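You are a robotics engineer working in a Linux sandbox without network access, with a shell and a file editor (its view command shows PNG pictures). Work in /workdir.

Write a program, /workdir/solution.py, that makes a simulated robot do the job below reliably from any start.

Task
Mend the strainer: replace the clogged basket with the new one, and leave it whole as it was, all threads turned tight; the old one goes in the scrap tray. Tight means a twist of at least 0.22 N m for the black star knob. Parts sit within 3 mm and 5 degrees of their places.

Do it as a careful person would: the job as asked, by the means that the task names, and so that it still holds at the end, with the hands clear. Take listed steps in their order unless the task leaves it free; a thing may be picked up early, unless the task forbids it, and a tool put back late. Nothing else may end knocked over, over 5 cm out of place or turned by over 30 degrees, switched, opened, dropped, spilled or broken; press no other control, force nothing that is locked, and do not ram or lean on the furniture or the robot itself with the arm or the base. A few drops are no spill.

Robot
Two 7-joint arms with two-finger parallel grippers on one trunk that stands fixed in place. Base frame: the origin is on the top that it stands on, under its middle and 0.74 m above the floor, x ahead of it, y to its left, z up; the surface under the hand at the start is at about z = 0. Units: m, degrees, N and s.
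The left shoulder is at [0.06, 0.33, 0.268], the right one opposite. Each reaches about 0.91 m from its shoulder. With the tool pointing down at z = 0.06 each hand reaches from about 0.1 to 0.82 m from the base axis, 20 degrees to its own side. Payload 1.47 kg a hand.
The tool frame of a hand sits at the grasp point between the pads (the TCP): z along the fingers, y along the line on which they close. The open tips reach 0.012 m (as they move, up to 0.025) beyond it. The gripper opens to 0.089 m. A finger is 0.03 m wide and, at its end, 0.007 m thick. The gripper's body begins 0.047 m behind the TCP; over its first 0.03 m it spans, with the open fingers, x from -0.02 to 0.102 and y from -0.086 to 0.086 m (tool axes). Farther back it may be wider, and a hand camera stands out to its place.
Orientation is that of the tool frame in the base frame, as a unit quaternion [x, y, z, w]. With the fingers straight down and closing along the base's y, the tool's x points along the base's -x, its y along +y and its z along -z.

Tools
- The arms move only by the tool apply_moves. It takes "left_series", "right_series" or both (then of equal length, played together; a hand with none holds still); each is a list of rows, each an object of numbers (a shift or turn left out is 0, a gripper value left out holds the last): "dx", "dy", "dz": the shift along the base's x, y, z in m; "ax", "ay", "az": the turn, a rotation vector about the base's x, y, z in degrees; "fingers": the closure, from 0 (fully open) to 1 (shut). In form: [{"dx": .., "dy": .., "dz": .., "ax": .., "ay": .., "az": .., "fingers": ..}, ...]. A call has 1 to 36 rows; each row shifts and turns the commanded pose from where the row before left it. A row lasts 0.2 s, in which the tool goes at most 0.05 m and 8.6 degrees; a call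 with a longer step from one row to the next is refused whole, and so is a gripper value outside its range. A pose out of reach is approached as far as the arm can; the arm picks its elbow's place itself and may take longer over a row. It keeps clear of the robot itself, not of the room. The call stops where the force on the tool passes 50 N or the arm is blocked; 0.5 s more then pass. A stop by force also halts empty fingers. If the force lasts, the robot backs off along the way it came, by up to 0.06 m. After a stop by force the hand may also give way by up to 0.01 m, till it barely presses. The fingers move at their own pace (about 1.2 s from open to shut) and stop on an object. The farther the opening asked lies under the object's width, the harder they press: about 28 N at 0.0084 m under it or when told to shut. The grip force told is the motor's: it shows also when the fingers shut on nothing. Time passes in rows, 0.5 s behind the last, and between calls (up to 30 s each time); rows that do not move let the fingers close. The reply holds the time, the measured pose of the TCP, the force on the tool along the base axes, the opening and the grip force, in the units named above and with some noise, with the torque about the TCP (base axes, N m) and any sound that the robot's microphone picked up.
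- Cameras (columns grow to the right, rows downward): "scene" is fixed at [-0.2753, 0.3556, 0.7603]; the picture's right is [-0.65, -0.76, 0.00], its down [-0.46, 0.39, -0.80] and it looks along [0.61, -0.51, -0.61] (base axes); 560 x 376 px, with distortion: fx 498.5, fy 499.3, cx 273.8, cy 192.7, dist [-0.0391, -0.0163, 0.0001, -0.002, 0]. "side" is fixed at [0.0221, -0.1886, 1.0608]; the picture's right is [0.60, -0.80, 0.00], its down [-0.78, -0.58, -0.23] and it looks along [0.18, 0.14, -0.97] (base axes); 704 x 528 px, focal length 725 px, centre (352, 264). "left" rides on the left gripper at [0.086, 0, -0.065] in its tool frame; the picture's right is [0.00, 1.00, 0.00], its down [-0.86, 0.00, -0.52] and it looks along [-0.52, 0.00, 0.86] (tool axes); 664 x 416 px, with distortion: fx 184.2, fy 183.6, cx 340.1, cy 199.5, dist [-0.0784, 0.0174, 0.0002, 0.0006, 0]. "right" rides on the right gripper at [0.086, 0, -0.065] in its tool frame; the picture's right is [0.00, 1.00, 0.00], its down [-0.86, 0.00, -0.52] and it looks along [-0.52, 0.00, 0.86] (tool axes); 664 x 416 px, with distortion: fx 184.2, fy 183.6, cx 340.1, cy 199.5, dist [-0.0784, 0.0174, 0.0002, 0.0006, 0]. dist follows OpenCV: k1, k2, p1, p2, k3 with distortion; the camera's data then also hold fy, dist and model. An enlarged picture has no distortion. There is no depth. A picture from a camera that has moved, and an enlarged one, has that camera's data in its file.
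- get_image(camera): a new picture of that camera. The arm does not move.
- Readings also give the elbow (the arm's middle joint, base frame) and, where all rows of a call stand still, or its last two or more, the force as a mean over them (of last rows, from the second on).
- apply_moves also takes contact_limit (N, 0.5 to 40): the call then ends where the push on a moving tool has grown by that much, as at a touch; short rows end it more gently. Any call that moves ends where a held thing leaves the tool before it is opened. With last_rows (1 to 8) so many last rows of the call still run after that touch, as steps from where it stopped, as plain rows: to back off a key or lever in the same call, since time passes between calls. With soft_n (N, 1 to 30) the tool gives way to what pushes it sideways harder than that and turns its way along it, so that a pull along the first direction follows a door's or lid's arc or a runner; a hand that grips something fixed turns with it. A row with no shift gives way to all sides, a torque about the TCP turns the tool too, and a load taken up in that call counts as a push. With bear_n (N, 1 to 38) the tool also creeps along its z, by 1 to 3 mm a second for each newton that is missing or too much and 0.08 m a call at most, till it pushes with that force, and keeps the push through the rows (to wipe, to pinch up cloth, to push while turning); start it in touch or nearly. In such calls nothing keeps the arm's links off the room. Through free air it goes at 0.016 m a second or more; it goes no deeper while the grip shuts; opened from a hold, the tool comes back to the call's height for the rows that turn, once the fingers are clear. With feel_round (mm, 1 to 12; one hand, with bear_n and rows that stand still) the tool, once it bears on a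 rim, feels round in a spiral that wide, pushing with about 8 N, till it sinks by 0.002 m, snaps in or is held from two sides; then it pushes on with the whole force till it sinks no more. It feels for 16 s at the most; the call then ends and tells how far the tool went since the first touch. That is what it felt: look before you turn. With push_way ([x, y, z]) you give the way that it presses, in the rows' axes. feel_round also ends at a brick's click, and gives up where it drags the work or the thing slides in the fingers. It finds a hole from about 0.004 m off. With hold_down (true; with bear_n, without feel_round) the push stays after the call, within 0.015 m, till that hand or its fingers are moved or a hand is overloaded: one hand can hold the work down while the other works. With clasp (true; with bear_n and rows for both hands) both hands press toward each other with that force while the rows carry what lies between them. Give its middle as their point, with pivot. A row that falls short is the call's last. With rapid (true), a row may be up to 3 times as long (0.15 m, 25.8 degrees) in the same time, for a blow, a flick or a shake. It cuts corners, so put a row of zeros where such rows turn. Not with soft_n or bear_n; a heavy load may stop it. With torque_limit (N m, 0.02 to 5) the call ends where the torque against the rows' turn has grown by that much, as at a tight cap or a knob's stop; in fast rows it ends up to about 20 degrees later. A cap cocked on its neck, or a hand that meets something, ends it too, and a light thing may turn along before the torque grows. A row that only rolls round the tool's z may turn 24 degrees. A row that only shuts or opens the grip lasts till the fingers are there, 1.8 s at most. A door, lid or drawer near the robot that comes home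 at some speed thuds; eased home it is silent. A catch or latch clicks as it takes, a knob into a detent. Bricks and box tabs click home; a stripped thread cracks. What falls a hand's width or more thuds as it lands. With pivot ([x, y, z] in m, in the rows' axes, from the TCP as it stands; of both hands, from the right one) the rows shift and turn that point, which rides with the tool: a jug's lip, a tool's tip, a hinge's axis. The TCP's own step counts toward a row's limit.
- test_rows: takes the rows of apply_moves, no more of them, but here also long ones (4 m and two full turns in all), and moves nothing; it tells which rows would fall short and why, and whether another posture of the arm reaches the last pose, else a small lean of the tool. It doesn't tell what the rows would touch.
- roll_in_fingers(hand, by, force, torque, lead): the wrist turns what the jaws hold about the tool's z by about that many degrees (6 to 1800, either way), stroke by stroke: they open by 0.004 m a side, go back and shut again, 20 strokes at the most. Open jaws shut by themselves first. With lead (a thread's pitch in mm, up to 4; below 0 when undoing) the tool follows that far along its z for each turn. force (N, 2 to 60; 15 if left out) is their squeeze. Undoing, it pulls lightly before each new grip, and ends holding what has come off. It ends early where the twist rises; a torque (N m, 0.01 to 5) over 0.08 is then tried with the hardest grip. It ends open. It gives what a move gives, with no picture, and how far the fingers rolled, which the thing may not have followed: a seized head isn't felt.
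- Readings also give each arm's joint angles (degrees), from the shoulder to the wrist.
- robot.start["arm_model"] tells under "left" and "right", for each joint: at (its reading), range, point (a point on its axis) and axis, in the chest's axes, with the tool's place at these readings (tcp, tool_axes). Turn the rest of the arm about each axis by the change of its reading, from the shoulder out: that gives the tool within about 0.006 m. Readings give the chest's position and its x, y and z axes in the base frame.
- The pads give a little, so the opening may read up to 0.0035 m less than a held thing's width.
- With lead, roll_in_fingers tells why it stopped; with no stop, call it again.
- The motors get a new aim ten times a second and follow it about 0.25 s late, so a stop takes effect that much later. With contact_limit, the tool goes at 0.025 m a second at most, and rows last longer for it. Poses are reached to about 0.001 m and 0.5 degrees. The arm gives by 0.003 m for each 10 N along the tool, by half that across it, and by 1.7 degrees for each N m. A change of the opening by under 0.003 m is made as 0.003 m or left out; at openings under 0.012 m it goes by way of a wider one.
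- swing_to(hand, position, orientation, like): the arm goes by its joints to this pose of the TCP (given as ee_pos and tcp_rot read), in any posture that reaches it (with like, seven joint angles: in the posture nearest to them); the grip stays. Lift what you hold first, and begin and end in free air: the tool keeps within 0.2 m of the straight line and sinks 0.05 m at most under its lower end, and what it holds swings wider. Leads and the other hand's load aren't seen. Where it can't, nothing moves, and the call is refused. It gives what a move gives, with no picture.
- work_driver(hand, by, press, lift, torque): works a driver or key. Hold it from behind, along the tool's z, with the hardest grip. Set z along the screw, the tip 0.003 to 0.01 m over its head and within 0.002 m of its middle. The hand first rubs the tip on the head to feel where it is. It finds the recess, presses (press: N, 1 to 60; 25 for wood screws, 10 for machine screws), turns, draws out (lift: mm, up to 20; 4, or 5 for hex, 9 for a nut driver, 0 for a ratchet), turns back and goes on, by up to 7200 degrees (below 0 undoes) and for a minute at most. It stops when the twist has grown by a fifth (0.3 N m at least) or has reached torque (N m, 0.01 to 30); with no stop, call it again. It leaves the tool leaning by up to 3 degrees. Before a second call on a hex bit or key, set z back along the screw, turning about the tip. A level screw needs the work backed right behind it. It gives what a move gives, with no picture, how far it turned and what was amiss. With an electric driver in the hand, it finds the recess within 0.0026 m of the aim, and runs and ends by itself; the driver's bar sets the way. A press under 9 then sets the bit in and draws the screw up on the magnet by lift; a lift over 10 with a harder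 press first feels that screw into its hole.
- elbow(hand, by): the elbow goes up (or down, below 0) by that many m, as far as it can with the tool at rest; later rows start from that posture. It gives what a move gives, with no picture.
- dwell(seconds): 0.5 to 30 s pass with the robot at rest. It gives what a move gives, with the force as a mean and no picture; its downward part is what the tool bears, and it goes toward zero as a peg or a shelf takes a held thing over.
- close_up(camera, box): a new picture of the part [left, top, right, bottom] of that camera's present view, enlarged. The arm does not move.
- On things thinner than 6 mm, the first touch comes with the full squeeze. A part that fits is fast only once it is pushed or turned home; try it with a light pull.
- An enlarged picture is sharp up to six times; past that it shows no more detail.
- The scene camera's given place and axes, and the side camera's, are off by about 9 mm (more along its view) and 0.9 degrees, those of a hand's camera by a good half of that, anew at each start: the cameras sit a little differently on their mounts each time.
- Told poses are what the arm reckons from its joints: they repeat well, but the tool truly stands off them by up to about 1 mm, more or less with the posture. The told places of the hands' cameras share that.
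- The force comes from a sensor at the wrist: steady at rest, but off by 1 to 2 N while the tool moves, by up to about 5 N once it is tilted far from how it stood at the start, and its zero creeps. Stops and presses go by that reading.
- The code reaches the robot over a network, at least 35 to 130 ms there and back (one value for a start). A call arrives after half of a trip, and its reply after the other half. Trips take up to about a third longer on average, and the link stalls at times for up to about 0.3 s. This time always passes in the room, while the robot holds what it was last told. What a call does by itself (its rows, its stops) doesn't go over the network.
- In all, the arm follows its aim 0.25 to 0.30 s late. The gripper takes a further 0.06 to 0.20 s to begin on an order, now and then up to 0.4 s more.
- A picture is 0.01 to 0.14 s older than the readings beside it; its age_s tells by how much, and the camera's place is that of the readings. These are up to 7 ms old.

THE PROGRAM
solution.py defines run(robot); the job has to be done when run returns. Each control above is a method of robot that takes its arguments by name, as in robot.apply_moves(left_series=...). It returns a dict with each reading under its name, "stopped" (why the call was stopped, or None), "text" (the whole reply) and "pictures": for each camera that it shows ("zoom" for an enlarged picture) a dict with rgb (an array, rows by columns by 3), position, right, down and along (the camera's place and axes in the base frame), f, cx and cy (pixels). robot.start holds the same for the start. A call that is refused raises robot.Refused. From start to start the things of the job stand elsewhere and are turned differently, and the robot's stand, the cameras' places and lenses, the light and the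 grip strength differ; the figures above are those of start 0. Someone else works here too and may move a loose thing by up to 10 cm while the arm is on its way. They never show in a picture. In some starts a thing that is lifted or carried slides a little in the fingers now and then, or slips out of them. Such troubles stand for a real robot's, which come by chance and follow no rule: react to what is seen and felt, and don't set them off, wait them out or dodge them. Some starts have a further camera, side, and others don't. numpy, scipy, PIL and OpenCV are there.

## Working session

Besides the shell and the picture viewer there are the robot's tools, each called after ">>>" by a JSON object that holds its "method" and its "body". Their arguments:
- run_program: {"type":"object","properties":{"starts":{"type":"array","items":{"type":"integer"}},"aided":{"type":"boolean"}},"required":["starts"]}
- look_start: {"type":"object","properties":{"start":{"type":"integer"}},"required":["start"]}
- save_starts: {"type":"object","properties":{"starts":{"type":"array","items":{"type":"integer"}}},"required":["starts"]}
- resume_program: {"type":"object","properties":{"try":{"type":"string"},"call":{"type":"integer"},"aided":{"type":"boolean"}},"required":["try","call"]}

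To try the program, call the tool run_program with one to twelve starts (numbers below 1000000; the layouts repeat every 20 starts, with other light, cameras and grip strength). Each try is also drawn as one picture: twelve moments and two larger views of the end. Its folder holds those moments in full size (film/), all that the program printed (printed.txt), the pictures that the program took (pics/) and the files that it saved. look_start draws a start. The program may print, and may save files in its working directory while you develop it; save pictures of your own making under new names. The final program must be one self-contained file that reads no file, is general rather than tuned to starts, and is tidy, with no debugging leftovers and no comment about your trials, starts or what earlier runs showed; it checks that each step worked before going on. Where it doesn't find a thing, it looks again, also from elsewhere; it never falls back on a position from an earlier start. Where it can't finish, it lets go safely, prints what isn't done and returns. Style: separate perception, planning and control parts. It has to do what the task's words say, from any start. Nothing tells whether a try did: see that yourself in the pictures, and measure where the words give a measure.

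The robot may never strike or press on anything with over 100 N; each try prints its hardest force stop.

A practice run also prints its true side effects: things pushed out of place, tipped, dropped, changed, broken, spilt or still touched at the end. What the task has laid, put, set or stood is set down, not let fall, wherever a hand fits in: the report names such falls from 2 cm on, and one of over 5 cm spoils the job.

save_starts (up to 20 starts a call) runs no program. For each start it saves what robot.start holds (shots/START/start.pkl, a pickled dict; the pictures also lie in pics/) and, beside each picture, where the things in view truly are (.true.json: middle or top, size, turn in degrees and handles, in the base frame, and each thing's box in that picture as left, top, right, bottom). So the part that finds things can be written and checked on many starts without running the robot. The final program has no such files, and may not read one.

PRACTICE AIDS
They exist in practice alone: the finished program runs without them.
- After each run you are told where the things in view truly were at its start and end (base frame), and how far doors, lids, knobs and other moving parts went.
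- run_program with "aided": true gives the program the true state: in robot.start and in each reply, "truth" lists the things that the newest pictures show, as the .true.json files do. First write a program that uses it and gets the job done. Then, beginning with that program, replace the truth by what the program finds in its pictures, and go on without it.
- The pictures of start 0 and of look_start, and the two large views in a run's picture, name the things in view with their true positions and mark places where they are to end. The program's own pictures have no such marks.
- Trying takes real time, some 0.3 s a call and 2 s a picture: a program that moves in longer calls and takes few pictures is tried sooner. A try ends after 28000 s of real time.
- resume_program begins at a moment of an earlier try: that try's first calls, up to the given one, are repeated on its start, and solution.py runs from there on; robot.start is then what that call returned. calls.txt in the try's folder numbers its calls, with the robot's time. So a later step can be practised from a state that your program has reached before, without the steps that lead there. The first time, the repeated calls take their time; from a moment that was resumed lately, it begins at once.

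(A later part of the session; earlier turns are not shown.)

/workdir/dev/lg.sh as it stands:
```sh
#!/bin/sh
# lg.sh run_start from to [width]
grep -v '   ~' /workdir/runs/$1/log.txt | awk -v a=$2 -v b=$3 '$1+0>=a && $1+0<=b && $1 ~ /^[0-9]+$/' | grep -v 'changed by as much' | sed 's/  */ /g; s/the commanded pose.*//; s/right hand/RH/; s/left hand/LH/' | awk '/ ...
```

```bash
cd /workdir; grep '!!' runs/026_start549/log.txt; cat dev/ev.sh; wc -l src/*; cat build.sh; ls runs/026_start549
```

```text
 144  237.8    !! Lost the first knob was not where it should be
 315  499.4      !! Lost the magnet plug was not where it should be
 443  654.5    !! Lost the new basket was not where it should be
 508  736.7      !! Lost the magnet plug was not where it should be
 821 1075.7    !! Setback the magnet plug is out of reach
 839 1101.7    !! Setback the magnet plug is out of reach
 857 1125.2    !! Setback the magnet plug is out of reach
 875 1149.1    !! Setback the magnet plug is out of reach
 892 1171.5    !! Setback the magnet plug is out of reach
 908 1193.6    !! Setback the magnet plug is out of reach
 926 1216.7    !! Setback the magnet plug is out of reach
 944 1240.2    !! Setback the magnet plug is out of reach
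 962 1263.4    !! Setback the magnet plug is out of reach
 980 1287.6    !! Setback the magnet plug is out of reach
 996 1306.4    !! Setback the right arm could not swing: it found no way there; nothing moved
1019 1344.1    !! Setback the magnet plug is out of reach
1037 1367.4    !! Setback the magnet plug is out of reach
1039 1369.4   !! Trouble the magnet plug is out of reach
#!/bin/sh
# ev.sh run from to : condensed events
dev/lg.sh $1 $2 $3 ${4:-125} | grep -v ' cand \| grips \|fetch\|let_go\|go_home\|set_down\| felt False\| gap ' | cut -d' ' -f2,4- | sed 's/ j -\?[0-9]* -\?[0-9]* -\?[0-9]* e -\?[0-9]*//; s/the hand met something on its way to/BUMP/; s/was not where it should be//' | head -${5:-45}
  179 src/1_model.py
  139 src/2a_shapes.py
   79 src/2b_models.py
  211 src/2c_views.py
  225 src/2d_find.py
  165 src/2e_measure.py
  487 src/3_planning.py
  153 src/4_control.py
  481 src/5_job.py
 2119 total
#!/bin/sh
# build.sh [dev] [extra files]
cd /workdir; cat src/*.py > solution.py
if [ "$1" = dev ]; then shift; cat dev/hooks.py "$@" >> solution.py; fi
python3 -m py_compile solution.py && wc -l solution.py
calls.txt
film
film.png
ground.png
log.txt
m_144_rest.pkl
m_152_new.pkl
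m_162_id.pkl
m_172_id.pkl
m_325_new.pkl
m_335_id.pkl
m_443_rest.pkl
m_452_new.pkl
m_461_id.pkl
m_466_end.pkl
m_516_new.pkl
m_526_id.pkl
m_540_id.pkl
m_575_new.pkl
m_585_id.pkl
m_599_id.pkl
m_603_new.pkl
m_619_id.pkl
m_629_id.pkl
m_634_new.pkl
m_643_id.pkl
m_653_id.pkl
m_658_new.pkl
m_672_id.pkl
m_682_id.pkl
m_691_new.pkl
m_701_id.pkl
m_711_id.pkl
m_716_new.pkl
m_725_id.pkl
m_735_new.pkl
m_740_new.pkl
m_765_id.pkl
m_801_new.pkl
m_806_new.pkl
pics
printed.txt
solution.py
```

```bash
cd /workdir; cat src/5_job.py
```

```text
# ----------------------------------------------------------------------------------------------
# Control: the steps of the work, each with its checks
# ----------------------------------------------------------------------------------------------

STRAINER_SPOTTED, PART_SPOTTED, CALIBRATED = 0.17, 0.38, 0.5
SEEN, GLIMPSED, SEEN_IN_HAND, SEEN_BETWEEN_FINGERS = 0.4, 0.31, 0.27, 0.2
WORK_CENTRE = np.array([0.35, 0.0, 0.0])
ATTEMPTS = 14
DEEPEST_SEAT = 0.03
INSPECTION_TWISTS = ((-70, 70), (135, 0, -135))
SNUG_TORQUE, TIGHT_TORQUE = 0.1, 0.22
THREAD_TURN = (THREAD_START - KNOBS[0].seat[2]) / THREAD_PITCH * 360


class Worker:
    def __init__(self, robot):
        self.arms = {side: Arm(robot, side) for side in SHOULDERS}
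        self.views = [arm.first_view for arm in self.arms.values()]
        self.arm, self.main, self.scene = self.arms['right'], None, None
        self.missing, self.strokes, self.false_alarms = [], {}, Counter()

    # Getting about

    def planner(self):
        return Planner(self.scene.ground, self.scene.things(self.arm.load), self.arm.side)

    def fly(self, choices, gap=None, then=()):
        """Goes to a clear height over the first choice that the arm can reach, and gives it."""
        arm, planner = self.arm, self.planner()
        start = arm.tool
        points = loaded_points(arm.load, arm.held) if arm.load else np.vstack(
            [hand_points(round(width, 3)) for width in (arm.gap, gap or arm.gap)])
        for _, tool in cheapest_first((cost + effort(start, tool), tool) for cost, tool in choices)[:16]:
            for lift, flight in planner.routes(start, tool, points):
                if arm.reaches([*lift, *flight, tool, *then]):
                    try:
                        arm.follow([lift, flight], gap)
                    except Halted:
                        self.scene.ground.bumps.append(tool)
                        raise
                    return tool
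        return None

    def approach(self, choices, gap=None, then=()):
        """Like fly, but a contorted arm is first straightened if it has some way to go."""
        if choices and self.arm.contorted:
            way = min(cost + effort(self.arm.tool, tool) for cost, tool in choices) - least_cost(choices)
            if way > 0.06:
                self.go_home()
        return self.fly(choices, gap, then)

    def go_home(self):
        if self.fly(swing_starts(self.arm.side, self.arm.tool)):
            self.arm.swing_home()

    def engage(self, side):
        """Lets this arm take over from the other."""
        if self.arm.side != side:
            self.go_home()
            self.arm.swing_to_rest()
            self.arm = self.arms[side]
            self.arm.swing_home()
        if not self.arm.calibrated:
            self.calibrate()

    def back_off(self):
        """Eases an empty hand and rises a little, or failing that draws towards the arm's own side."""
        arm = self.arm
        if not arm.load:
            with suppress(Setback):
                arm.set_gap(arm.gap + 0.02)
        for way in (UP, unit(home_pose(arm.side).p - arm.tool.p))[int(arm.tool.p[2] > LOOKOUT_HEIGHT - 0.01):]:
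            with suppress(Setback):
                arm.follow([[arm.tool.shifted(0.05 * way)]])
                return

    def keep_trying(self, step, *arguments):
        """Repeats a step till it tells that it is done, searching for whatever gets lost."""
        last = None
        for _ in range(ATTEMPTS):
            try:
                while self.missing:
                    self.search(self.missing[-1])
                    self.missing.pop()
                if step(*arguments):
                    return
            except Setback as setback:
                last = setback
                if isinstance(setback, Lost):
                    self.note_loss(setback.part)
                self.back_off()
        raise Trouble(last or 'it was tried too often')

    def note_loss(self, part):
        if part is self.arm.load:
            self.scene.poses[part] = upright(self.arm.tool.p * (1 - UP))
            self.arm.release(0.02)
        if part not in self.missing:
            self.missing.append(part)

    # Looking

    def survey(self):
        for arm in sorted(self.arms.values(), key=lambda arm: abs(arm.tool.p[1])):
            arm.swing_home()
        self.scene = Scene(self.spot_strainer())
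        self.map_table()
        self.main = choose_main_side(self.scene)
        self.arm = self.arms[self.main]
        next(arm for arm in self.arms.values() if arm is not self.arm).swing_to_rest()
        self.scene.set_site(self.calibrate())
        self.map_table()
        for part in (TRAY, NEW_BASKET):
            if part not in self.scene.poses:
                self.search(part)
        return True

    def spot_strainer(self):
        for angle in (0, 110, -220):
            for arm in self.arms.values():
                if angle:
                    arm.play(roll_rows(angle))
                self.views.append(arm.view())
            found = candidates('strainer', self.views, WORK_CENTRE, 0.6)
            if found and found[0][0] > STRAINER_SPOTTED:
                return found[0][1]
        raise Trouble('the strainer is nowhere to be seen')

    def map_table(self):
        scene = self.scene
        for arm in self.arms.values():
            arm.lens.table_colour = table_colour([view for view in self.views if view.lens is arm.lens], scene.site)
        for part in (TRAY, NEW_BASKET):
            found = candidates(part.kind, self.views, scene.site.p, 0.6, scene.things(part))
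            if found and found[0][0] > PART_SPOTTED:
                scene.poses[part] = found[0][1]
        scene.ground = Ground(self.views, scene.site, scene.things())

    def calibrate(self):
        """Looks at the strainer from three sides; gives its pose as this arm's camera has it."""
        arm, site, parts = self.arm, self.scene.site, self.scene.showing()
        for twists in ((-110, 0, 110), (130, 20, -90)):
            views = []
            for twist in twists:
                if self.approach(self.planner().lookouts(site.p, twist)):
                    self.views.append(arm.view())
                    views.append(arm.zoom(site(strainer_shape(parts).edges[:, :3]), 0.025))
            if len(views) > 1:
                score, site = calibrate(views, site, parts)
                if score > CALIBRATED:
                    arm.calibrated = True
                    return site
        raise Trouble('the strainer could not be measured')

    def zoom_on(self, part, pose, margin):
        return self.arm.zoom(pose(shape_of(part.kind).edges[:, :3]), margin)

    def in_the_way(self, part):
        """What may hide the part from the camera."""
        arm = self.arm
        load = [(shape_of(arm.load.kind), arm.tool @ arm.held)] if arm.load not in (None, part) else []
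        return self.scene.things(part, arm.load) + load

    def look(self, part, reach=0.012, least=SEEN):
        """Measures the part where it is thought to be; one that is hard to make out gets more credit."""
        pose = self.scene.poses[part]
        score, pose = measure_resting(part.kind, pose, [self.zoom_on(part, pose, reach + 0.005)],
                                      self.in_the_way(part), reach)
        if score < least * 0.6 ** self.false_alarms[part]:
            raise Lost(part)
        if score > SEEN:
            self.scene.poses[part] = pose

    def look_at_load(self):
        """Measures how the load sits in the fingers, and tells whether that could be seen."""
        arm, part = self.arm, self.arm.load
        score, held = measure_held(part.kind, arm.held, self.zoom_on(part, arm.tool @ arm.held, 0.012),
                                   self.in_the_way(part))
        if score > SEEN_IN_HAND:
            arm.held = held
        return score > SEEN_IN_HAND

    def look_out_over(self, point, twist):
        """Brings the camera over a point, and tells whether it got there."""
        try:
            return self.approach(self.planner().lookouts(point, twist)) is not None
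        except Halted:
            self.back_off()
            return False

    def close_looks(self, spot, margin, twists):
        """Enlarged views of a spot from several sides."""
        return [self.arm.zoom(spot[None], margin) for twist in twists if self.look_out_over(spot, twist)]

    def right_way_round(self, basket, pose):
        """A basket looks much the same either way round, so the camera looks into its ends."""
        ways = [pose, pose @ Pose(basket.height * UP, turn([0, 180, 0]))]
        hollows = []
        for way in ways:
            mouth = way @ Pose(basket.height * UP)
            point, azimuth = mouth.p + 0.09 * way.axis * (1 - UP), self.planner().azimuth(mouth.p)
            twist = heading(way.axis) - azimuth if lying(way) else 0
            seen = way.tilt < 120 and self.look_out_over(point, twist)
            hollows.append(seen and hollowness(mouth, self.arm.zoom(mouth.p[None], 0.04), self.in_the_way(basket)))
        return ways[np.argmax(hollows)]

    def search(self, part):
        """Takes the first clear sighting of a part, or else the best faint one."""
        scene = self.scene
        last = scene.poses.get(part)
        score, pose = GLIMPSED, None
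        for sighting in self.sightings(part, (last or scene.site).p * (1 - UP)):
            score, pose = best_fit([(score, pose), sighting])
            if score > SEEN:
                break
        if pose is None:
            raise Trouble(f'the {part.name} is nowhere to be seen')
        if score <= SEEN or last and np.linalg.norm(pose.p - last.p) < 0.005:
            self.false_alarms[part] += 1
        scene.poses[part] = self.right_way_round(part, pose) if part is NEW_BASKET else pose
        scene.ground.clear(scene.things(self.arm.load))

    def sightings(self, part, centre):
        """Looks at one place after another where the part may be, the likeliest first: (likeness, pose)."""
        scene, shape, others, inspected = self.scene, shape_of(part.kind), self.in_the_way(part), []
        if part.seat and level_distance(centre, scene.seat(part).p) < 0.05:
            views = self.close_looks(scene.seat(part)(shape.middle), shape.reach + 0.02, INSPECTION_TWISTS[0])
            if views:
                yield identify_seated(part.kind, scene.seat(part), views, others)
        for number, (point, twist) in enumerate(search_lookouts(centre)):
            leads = scene.hiding_places() if number == 3 and part.seat else []
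            if self.look_out_over(point, twist):
                view = self.arm.view()
                spots = newcomers(view, scene.ground, others + robot_body(self.arm.side), point, 0.55)[:2] + [
                    pose.p for score, pose in candidates(part.kind, [view], point, 0.45, others)[:2]
                    if score > PART_SPOTTED and number]
                leads += [(spot, 0.02 + shape.reach / 2) for spot in spots]
            for spot, reach in leads:
                before = sum(level_distance(spot, other) < 0.025 for other in inspected)
                if before < len(INSPECTION_TWISTS):
                    inspected.append(spot)
                    middle = spot + shape.reach / 2 * UP
                    views = self.close_looks(middle, shape.reach + reach, INSPECTION_TWISTS[before])
                    if views:
                        yield identify(part.kind, spot, reach, views, others)

    # Taking and setting down

    def fetch(self, part, goal):
        scene = self.scene
        sides = [self.main] if scene.on_strainer(part) else list(SHOULDERS)
        looked_from = None
        self.draw_clear(part)
        for _ in range(6):
            side, choices = choose_grips(scene, part, goal, sides, self.arm.side)
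            self.engage(side)
            tool = self.approach(choices, open_gap(part, scene.poses[part]))
            if tool is None:
                sides.remove(side)
                if not sides:
                    raise Setback(f'the {part.name} is out of reach')
            elif looked_from and level_distance(tool.p, looked_from.p) < 0.015:
                self.take(part, tool, grip_width(part, scene.poses[part]))
                self.arm.load, self.arm.held = part, squared_in_hand(part, scene.poses[part], self.arm.tool)
                return
            else:
                self.look(part)
                looked_from = tool
        raise Setback(f'the {part.name} would not keep still')

    def draw_clear(self, part):
        """If a part is hemmed in, pinches it wherever the fingers fit and draws it a little way over the table."""
        for _, side, tool, width, shift in choose_drags(self.scene, part, self.arm.side)[:4]:
            self.engage(side)
            arm = self.arm
            if self.approach([(0, tool)], opening_for(width), [tool.shifted(shift)]):
                self.take(part, tool, width)
                arm.follow([[tool.raised(DRAG_LIFT)]])
                arm.feel_to(arm.tool.shifted(shift), 8)
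                arm.feel_to(arm.tool.raised(-DRAG_LIFT), 5)
                arm.release(opening_for(width))
                self.scene.poses[part] = self.scene.poses[part].shifted((arm.tool.p - tool.p) * (1 - UP))
                return

    def take(self, part, tool, width):
        """Goes down round the part, makes sure that it is still there, and shuts the fingers."""
        arm = self.arm
        arm.feel_to(tool, 8)
        self.look(part, 0.004, SEEN_BETWEEN_FINGERS)
        if arm.tool.p[2] > tool.p[2] + 0.005:
            self.scene.ground.bumps.append(tool)
            raise Setback(f'the hand met something on its way to the {part.name}')
        arm.set_gap(0)
        if abs(arm.gap - width) > 0.007:
            raise Lost(part)
        self.false_alarms[part] = 0
        self.scene.felt_home.discard(part)
        self.scene.holds[part].append(arm.tool)

    def set_down(self, goal):
        """Lowers the load on to the goal, still gripped; tells whether this grip allowed that."""
        arm, part = self.arm, self.arm.load
        if not self.approach(goal.direct_placings(arm.side, arm.held)):
            return False
        if isinstance(goal, TrayGoal):
            self.look(TRAY)
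        if not self.look_at_load() and not isinstance(goal, TableGoal):
            return False
        tool = self.approach(goal.direct_placings(arm.side, arm.held))
        if tool is None:
            return False
        wanted = tool @ arm.held
        if not arm.feel_to(tool.raised(-0.004), 5) and arm.tool.p[2] < tool.p[2] - 0.0025:
            arm.feel_to(tool.raised(-0.025), 4)
        if isinstance(goal, SeatGoal) and goal.slack < arm.tool.p[2] - tool.p[2] < DEEPEST_SEAT:
            arm.feel_round()
        if arm.tool.p[2] > tool.p[2] + goal.slack:
            self.look_at_load()
            if (arm.tool @ arm.held).p[2] > wanted.p[2] + goal.slack:
                goal.note_miss(tool, wanted.p)
                raise Setback(f'the {part.name} would not go down into its place')
        self.scene.poses[part] = wanted if not standing(wanted) else upright(wanted.p, wanted.yaw)
        return True

    def let_go(self, part):
        """Opens the fingers, rises, and makes sure that the part stands where it was put."""
        self.scene.holds[part].append(self.arm.tool)
        self.arm.release(opening_for(self.arm.gap + 0.002))
        self.approach([(0, self.arm.tool)])
        if not standing(self.scene.poses[part]):
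            raise Lost(part)
        self.look(part, 0.006)

    def advance(self, part, goal):
        """Does the next thing that brings the part to its goal; tells whether it is there."""
        if not self.arm.load:
            if goal.reached():
                return True
            if part in KNOBS and self.scene.on_strainer(part):
                self.unscrew(part)
            else:
                self.fetch(part, goal)
        if goal.wants_new_grip() or not self.set_down(goal):
            if not self.set_down(TableGoal(self.scene, part, goal.sides, goal.stopovers)):
                raise Setback(f'there is no free place for the {part.name}')
            goal.stopovers.append(self.scene.poses[part].p)
        elif isinstance(goal, SeatGoal):
            if isinstance(goal, StudGoal):
                self.run_down(part)
            self.scene.felt_home.add(part)
        self.let_go(part)
        return False

    # Turning the knobs

    def take_knob(self, knob, to_tighten):
        """Grips a knob on its stud, at the start of a stroke."""
        scene = self.scene
        for looked in (False, True):
            pose = scene.poses[knob]
            if level_distance(pose.p, scene.seat(knob).p) < 0.004:
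                pose = upright(scene.seat(knob).at_height(pose.p[2]).p, pose.yaw)
            planner = Planner(scene.ground, scene.things(strainer=False), self.main)
            for _, low, span in planner.strokes(knob, pose)[:8]:
                sweep = [grip_pose(knob, pose, yaw) for yaw in low + np.arange(0, span + 1, 60)]
                sweep = sweep[::-1] if to_tighten else sweep
                if self.approach([(0, sweep[0])], open_gap(knob, pose), sweep):
                    self.strokes[knob] = (low, span)
                    break
            else:
                raise Setback(f'the hand has no room to turn the {knob.name}')
            if not looked:
                self.look(knob, 0.006)
        self.take(knob, sweep[0], knob.grip_width)
        scene.poses[knob] = pose

    def unscrew(self, knob):
        """Turns the knob, stroke by stroke, till it comes off at a light pull."""
        self.engage(self.main)
        arm = self.arm
        self.take_knob(knob, to_tighten=False)
        span, position = self.strokes[knob][1], grip_pose(knob, self.scene.poses[knob], 0).p
        for _ in range(int(1.6 * THREAD_TURN / span)):
            position = position + span / 360 * THREAD_PITCH * UP
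            arm.play([*roll_rows(span, span / 360 * THREAD_PITCH), STILL, STILL])
            weight = arm.reading('wrist_force')[2]
            arm.play([{'dz': 0.003}, STILL, STILL, STILL])
            if weight - arm.reading('wrist_force')[2] < 3:
                if not arm.feel_to(arm.tool.raised(0.006), 6):
                    arm.load, arm.held = knob, grip_pose(knob, Pose(), 0).inverse()
                    return
            arm.play([{'dz': -0.003}])
            arm.regrip(-span, position)
        raise Setback(f'the {knob.name} would not come off')

    def run_down(self, knob):
        """Turns the gripped knob down its stud, stroke by stroke, till it is snug."""
        arm, (low, span) = self.arm, self.strokes[knob]
        seat, turned = self.scene.seat(knob), 0
        arm.load = None
        arm.play([{'dz': -0.001}])
        for _ in range(int(1.6 * THREAD_TURN / span)):
            stroke = (arm.tool.yaw - low + 30) % 360 - 30
            snug = arm.play(roll_rows(-stroke, -stroke / 360 * THREAD_PITCH), torque_limit=SNUG_TORQUE)
            left = (arm.tool.yaw - low + 30) % 360 - 30
            turned += stroke - left
            if snug and turned > 0.8 * THREAD_TURN:
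                self.scene.poses[knob] = upright(seat.p, arm.tool.yaw)
                return
            foot = seat.raised(max(THREAD_TURN - turned, 0) / 360 * THREAD_PITCH)
            arm.regrip(60 * ((span - left + 6) // 60), grip_pose(knob, foot, 0).p)
        raise Lost(knob)

    def tighten(self, knob):
        """Turns a snug knob on in small steps; tells whether the twist grew to the torque wanted."""
        arm = self.arm
        self.take_knob(knob, to_tighten=True)
        left, twists, tight = self.strokes[knob][1], [0.0] * 8, False
        while left > 0 and not tight:
            step = 4 if max(twists[-3:]) > SNUG_TORQUE else 8
            arm.play([*roll_rows(-step), STILL, STILL])
            left -= step
            twists.append(arm.reading('torque')[2])
            tight = np.mean(twists[-3:]) > 1.6 * TIGHT_TORQUE or np.mean(twists[-8:]) > 1.2 * TIGHT_TORQUE
        self.scene.poses[knob] = upright(self.scene.seat(knob).p, arm.tool.yaw)
        self.let_go(knob)
        return tight and self.scene.seated(knob)

    # The steps of the job

    def take_off(self, part):
        self.keep_trying(self.advance, part, TableGoal(self.scene, part, [self.main]))

    def scrap(self, part):
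        self.keep_trying(self.advance, part, TrayGoal(self.scene, part))

    def put_on(self, part):
        goal = (StudGoal(self.scene, part, self.main, sum(self.strokes[part])) if part in KNOBS
                else SeatGoal(self.scene, part, self.main))
        self.keep_trying(self.advance, part, goal)

    def make_tight(self, knob):
        self.keep_trying(self.tighten, knob)

    def withdraw(self):
        """Sets down whatever is still held, on a free place or else straight below, and takes the hand away."""
        arm = self.arm
        if arm.load:
            with suppress(Setback, Trouble):
                self.set_down(TableGoal(self.scene, arm.load, []))
            with suppress(Setback, Trouble):
                arm.feel_to(arm.tool.at_height(finger_tip(arm.gap)), 5)
            arm.load = None
        if self.main:
            with suppress(Setback, Trouble):
                self.back_off()
                self.go_home()


# ----------------------------------------------------------------------------------------------
# The job
# ----------------------------------------------------------------------------------------------

def run(robot):
    worker = Worker(robot)
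    steps_left = [('look over the table', partial(worker.keep_trying, worker.survey))]
    for words, step, parts in (('take the {} off', worker.take_off, (*KNOBS, BAR, BELL, PLUG)),
                               ('put the {} in the scrap tray', worker.scrap, (OLD_BASKET,)),
                               ('put the {} in its place', worker.put_on, (NEW_BASKET, PLUG, BELL, BAR, *KNOBS)),
                               ('tighten the {}', worker.make_tight, KNOBS)):
        steps_left += [(words.format(part.name), partial(step, part)) for part in parts]
    try:
        while steps_left:
            steps_left[0][1]()
            steps_left.pop(0)
        print('The strainer is mended, and the clogged basket is in the scrap tray.')
    except (Trouble, Setback, robot.Refused) as trouble:
        print(f'Stopped: {trouble}. Not done: {"; ".join(words for words, _ in steps_left)}.')
    worker.withdraw()
```

```bash
cd /workdir; dev/ev.sh 026_start549 495 860 150 130; cat runs/026_start549/printed.txt | tail -5
```

```text
498 at left [ 0.3147 -0.1697 0.0844] yaw -60 lean -0 cost 0.7
499 rest plug 0.80 [ 0.3147 -0.1688 0. ] yaw 1 tilt 0 err [-0.3 -0.8 -0.5] ttilt 0
503 at left [ 0.3145 -0.1689 0.0843] yaw -60 lean -0 cost 0.7
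505 rest plug 0.61 [ 0.3146 -0.1689 -0. ] yaw 1 tilt 0 err [-0.4 -0.9 -0.5] ttilt 0
508 . apply_moves stopped in row 22 (LH): the held thing left the tool; 
508 !! Lost the magnet plug 
511 search magnet plug
515 at left [ 0.2598 -0.1382 0.3001] yaw -67 lean 0 cost 0.0
516 new [[0.3, -0.276], [-0.182, -0.128]] truth [([0.419, -0.136, 0.025], 45)]
520 at left [ 0.2996 -0.2364 0.3004] yaw -138 lean -0 cost 1.3
525 at left [ 0.3004 -0.2364 0.3006] yaw 2 lean 0 cost 1.3
526 identify plug 2s 0.07 [ 0.2794 -0.2812 0.0173] yaw 144 tilt 73 err [-136.9 -128.7 -2.5] ttilt 45
530 at left [ 0.0989 -0.0875 0.2997] yaw 172 lean -0 cost 7.8
 [4 short: the arm would meet the robot's body]
539 at left [-0.1015 -0.1682 0.3004] yaw -18 lean -0 cost 4.7
540 identify plug 1s 0.03 [-0.1615 -0.0942 0.0177] yaw -3 tilt 73 err [-178.8 -249.5 -4.2] ttilt 0
 [30 short: the arm would meet the other arm]
574 at left [0.1804 0.0212 0.3001] yaw 33 lean -0 cost 5.2
575 new [[0.335, 0.017], [0.293, -0.268], [-0.186, 0.278]] truth [([0.419, -0.136, 0.025], 45), ([0.024, 0.14, 0.027], 0)]
579 at left [0.3355 0.0167 0.3001] yaw -118 lean 0 cost 0.1
584 at left [0.3352 0.0166 0.2998] yaw 21 lean -0 cost 0.1
585 identify plug 2s 0.26 [0.3354 0.0185 0.035 ] yaw 180 tilt 180 err [-83.6 154.5 -7.5] ttilt 45
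589 at left [ 0.2916 -0.2277 0.2989] yaw 66 lean 0 cost 1.3
593 at left [ 0.2925 -0.2276 0.2997] yaw -69 lean 0 cost 1.0
598 at left [ 0.2921 -0.2271 0.3001] yaw 156 lean 0 cost 1.3
599 identify plug 3s 0.19 [ 0.3129 -0.2772 0.0174] yaw -47 tilt 72 err [-111.7 -156.9 -2.3] ttilt 45
602 at left [ 0.2606 -0.1386 0.2997] yaw 163 lean 0 cost 0.3
603 new [[0.296, -0.272], [0.333, 0.026]] truth [([0.419, -0.136, 0.025], 45)]
608 at left [0.3327 0.0255 0.2995] yaw 87 lean -0 cost 0.3
613 at left [0.3328 0.0251 0.2998] yaw -48 lean 0 cost 0.0
618 at left [0.3324 0.0262 0.3003] yaw 177 lean 0 cost 0.3
619 identify plug 3s 0.26 [0.3318 0.0216 0.035 ] yaw 178 tilt 180 err [-87.2 157.6 -7.5] ttilt 45
623 at left [ 0.333 -0.1318 0.3004] yaw -123 lean -0 cost 2.1
628 at left [ 0.3329 -0.091 0.3004] yaw 18 lean -0 cost 2.4
629 identify plug 2s 0.33 [ 0.4187 -0.1357 0. ] yaw 1 tilt 0 err [-0.3 0.3 -7.5] ttilt 45
633 at left [ 0.3514 -0.1386 0.3 ] yaw -156 lean 0 cost 4.7
634 new [[0.304, -0.278]] truth [([0.419, -0.136, 0.025], 45)]
637 at left [ 0.2092 -0.1005 0.2999] yaw -141 lean 0 cost 0.1
642 at left [ 0.2091 -0.1002 0.3008] yaw -1 lean -0 cost 0.1
643 identify plug 1s 0.01 [ 0.1091 -0.2026 0.0257] yaw 165 tilt 73 err [-313.4 -50.3 5.9] ttilt 45
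647 at left [ 0.2985 -0.2172 0.2997] yaw -144 lean -0 cost 3.3
652 at left [ 0.2973 -0.2564 0.2993] yaw -3 lean 0 cost 3.1
653 identify plug 4s 0.07 [ 0.2762 -0.356 0.0209] yaw -21 tilt 70 err [-140.1 -236.2 1.8] ttilt 45
657 at left [ 0.3503 -0.0992 0.2987] yaw 34 lean -0 cost 4.3
658 new [[0.407, -0.136], [0.332, 0.084], [0.301, -0.271]] truth [([0.419, -0.136, 0.025], 45)]
662 at left [ 0.3269 -0.1361 0.2996] yaw 82 lean 0 cost 2.3
666 at left [ 0.327 -0.1363 0.2999] yaw -53 lean -0 cost 2.0
671 at left [ 0.3672 -0.1372 0.3 ] yaw 171 lean -0 cost 1.3
672 identify plug 3s 0.36 [ 0.436 -0.1463 0.0157] yaw -158 tilt 66 err [ 3.4 -1.8 -2.1] ttilt 45
676 at left [0.3319 0.0842 0.3004] yaw -112 lean -0 cost 0.1
681 at left [0.3315 0.0852 0.2992] yaw 28 lean -0 cost 0.1
682 identify plug 2s 0.07 [0.3137 0.0786 0.0178] yaw -56 tilt 74 err [-114. 200.2 -2.5] ttilt 45
686 at left [0.3318 0.0849 0.4204] yaw 28 lean -1 cost 0.0
690 at left [0.2607 0.1114 0.2997] yaw -128 lean -0 cost 0.2
691 new [[0.31, -0.005], [0.522, 0.542], [-0.189, 0.365]] truth [([0.419, -0.136, 0.025], 45), ([0.024, 0.14, 0.027], 0)]
695 at left [ 0.3096 -0.005 0.2992] yaw -123 lean -0 cost 0.1
700 at left [ 0.3107 -0.0053 0.2994] yaw 17 lean -0 cost 0.1
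701 identify plug 2s 0.24 [0.3277 0.0105 0.0286] yaw -172 tilt 132 err [-82.8 156.3 -8.1] ttilt 45
705 at left [0.5227 0.5023 0.3003] yaw -75 lean -0 cost 1.7
710 at left [0.5623 0.4625 0.3004] yaw 65 lean 0 cost 2.8
711 identify plug 2s 0.08 [0.5363 0.5591 0.0287] yaw -66 tilt 131 err [105.5 700.9 -7.8] ttilt 45
715 at left [0.2605 0.111 0.3005] yaw 32 lean 0 cost 0.2
716 new [[0.323, -0.001], [-0.184, 0.255], [0.292, -0.263]] truth [([0.419, -0.136, 0.025], 45), ([0.024, 0.14, 0.027], 0)]
719 at left [-0.0638 0.0948 0.3003] yaw 97 lean -0 cost 8.4
724 at left [-0.2235 0.2551 0.3292] yaw -93 lean 0 cost 9.1
725 identify plug 2s 0.08 [-0.2242 0.2893 0.0183] yaw 40 tilt 74 err [-232.9 142.3 -3.9] ttilt 0
729 at left [-0.2235 0.2547 0.4198] yaw -93 lean 0 cost 0.0
734 at left [ 0.0907 -0.098 0.3008] yaw -176 lean 0 cost 2.9
735 new [[0.291, -0.267]] truth [([0.419, -0.136, 0.025], 45), ([0.024, 0.14, 0.027], 0)]
739 at left [ 0.0502 -0.0989 0.3 ] yaw -16 lean 0 cost 2.6
740 new [[-0.186, -0.225]] truth [([0.419, -0.136, 0.025], 45), ([0.024, 0.14, 0.027], 0)]
 [15 short: the arm would meet the other arm]
759 at left [ 0.1739 -0.0257 0.3001] yaw 176 lean 0 cost 10.5
764 at left [-0.106 -0.1458 0.2996] yaw -44 lean -0 cost 4.7
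765 identify plug 1s 0.05 [-0.2127 -0.1856 0.0177] yaw 33 tilt 73 err [-222.3 -334.1 -4.2] ttilt 0
 [30 short: the arm would meet the other arm]
800 at left [ 0.2603 -0.0283 0.3005] yaw 175 lean 0 cost 9.7
801 new [[0.306, -0.275], [0.403, -0.739], [0.341, 0.021]] truth [([0.419, -0.136, 0.025], 45), ([0.024, 0.14, 0.027], 0)]
801 at left [ 0.2603 -0.0283 0.3005] yaw 175 lean 0 NONE
801 at left [ 0.2603 -0.0283 0.3005] yaw 175 lean 0 NONE
805 at left [ 0.3006 -0.2285 0.3003] yaw 6 lean -0 cost 4.3
806 new [[0.209, -0.743], [0.303, -0.277]] truth [([0.419, -0.136, 0.025], 45)]
806 at left [ 0.3006 -0.2285 0.3003] yaw 6 lean -0 NONE
806 at left [ 0.3006 -0.2285 0.3003] yaw 6 lean -0 NONE
806 at left [ 0.3006 -0.2285 0.3003] yaw 6 lean -0 NONE
 [9 short: the arm is stretched]
818 at left [0.3152 0.0344 0.4203] yaw 6 lean -0 cost 0.0
821 at right [ 0.3298 -0.2975 0.4194] yaw 0 lean 0 NONE
821 !! Setback the magnet plug is out of reach
829 at right [ 0.3366 -0.263 0.4191] yaw 0 lean 0 cost 0.0
832 at left [0.3298 0.2968 0.419 ] yaw -0 lean -0 NONE
836 at left [0.3302 0.2959 0.4198] yaw -0 lean 0 cost 0.0
839 at right [ 0.3308 -0.2969 0.4202] yaw 0 lean 0 NONE
839 !! Setback the magnet plug is out of reach
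847 at right [ 0.2823 -0.302 0.4201] yaw 0 lean -0 cost 0.0
850 at left [0.3296 0.2967 0.4194] yaw -0 lean 0 NONE
854 at left [0.3306 0.2962 0.4206] yaw -0 lean 0 cost 0.0
857 at right [ 0.3296 -0.2964 0.4197] yaw -0 lean 0 NONE
857 !! Setback the magnet plug is out of reach
Stopped: the magnet plug is out of reach. Not done: put the magnet plug in its place; put the bell cover in its place; put the clamp bar in its place; put the first knob in its place; put the second knob in its place; tighten the first knob; tighten the second knob.
```

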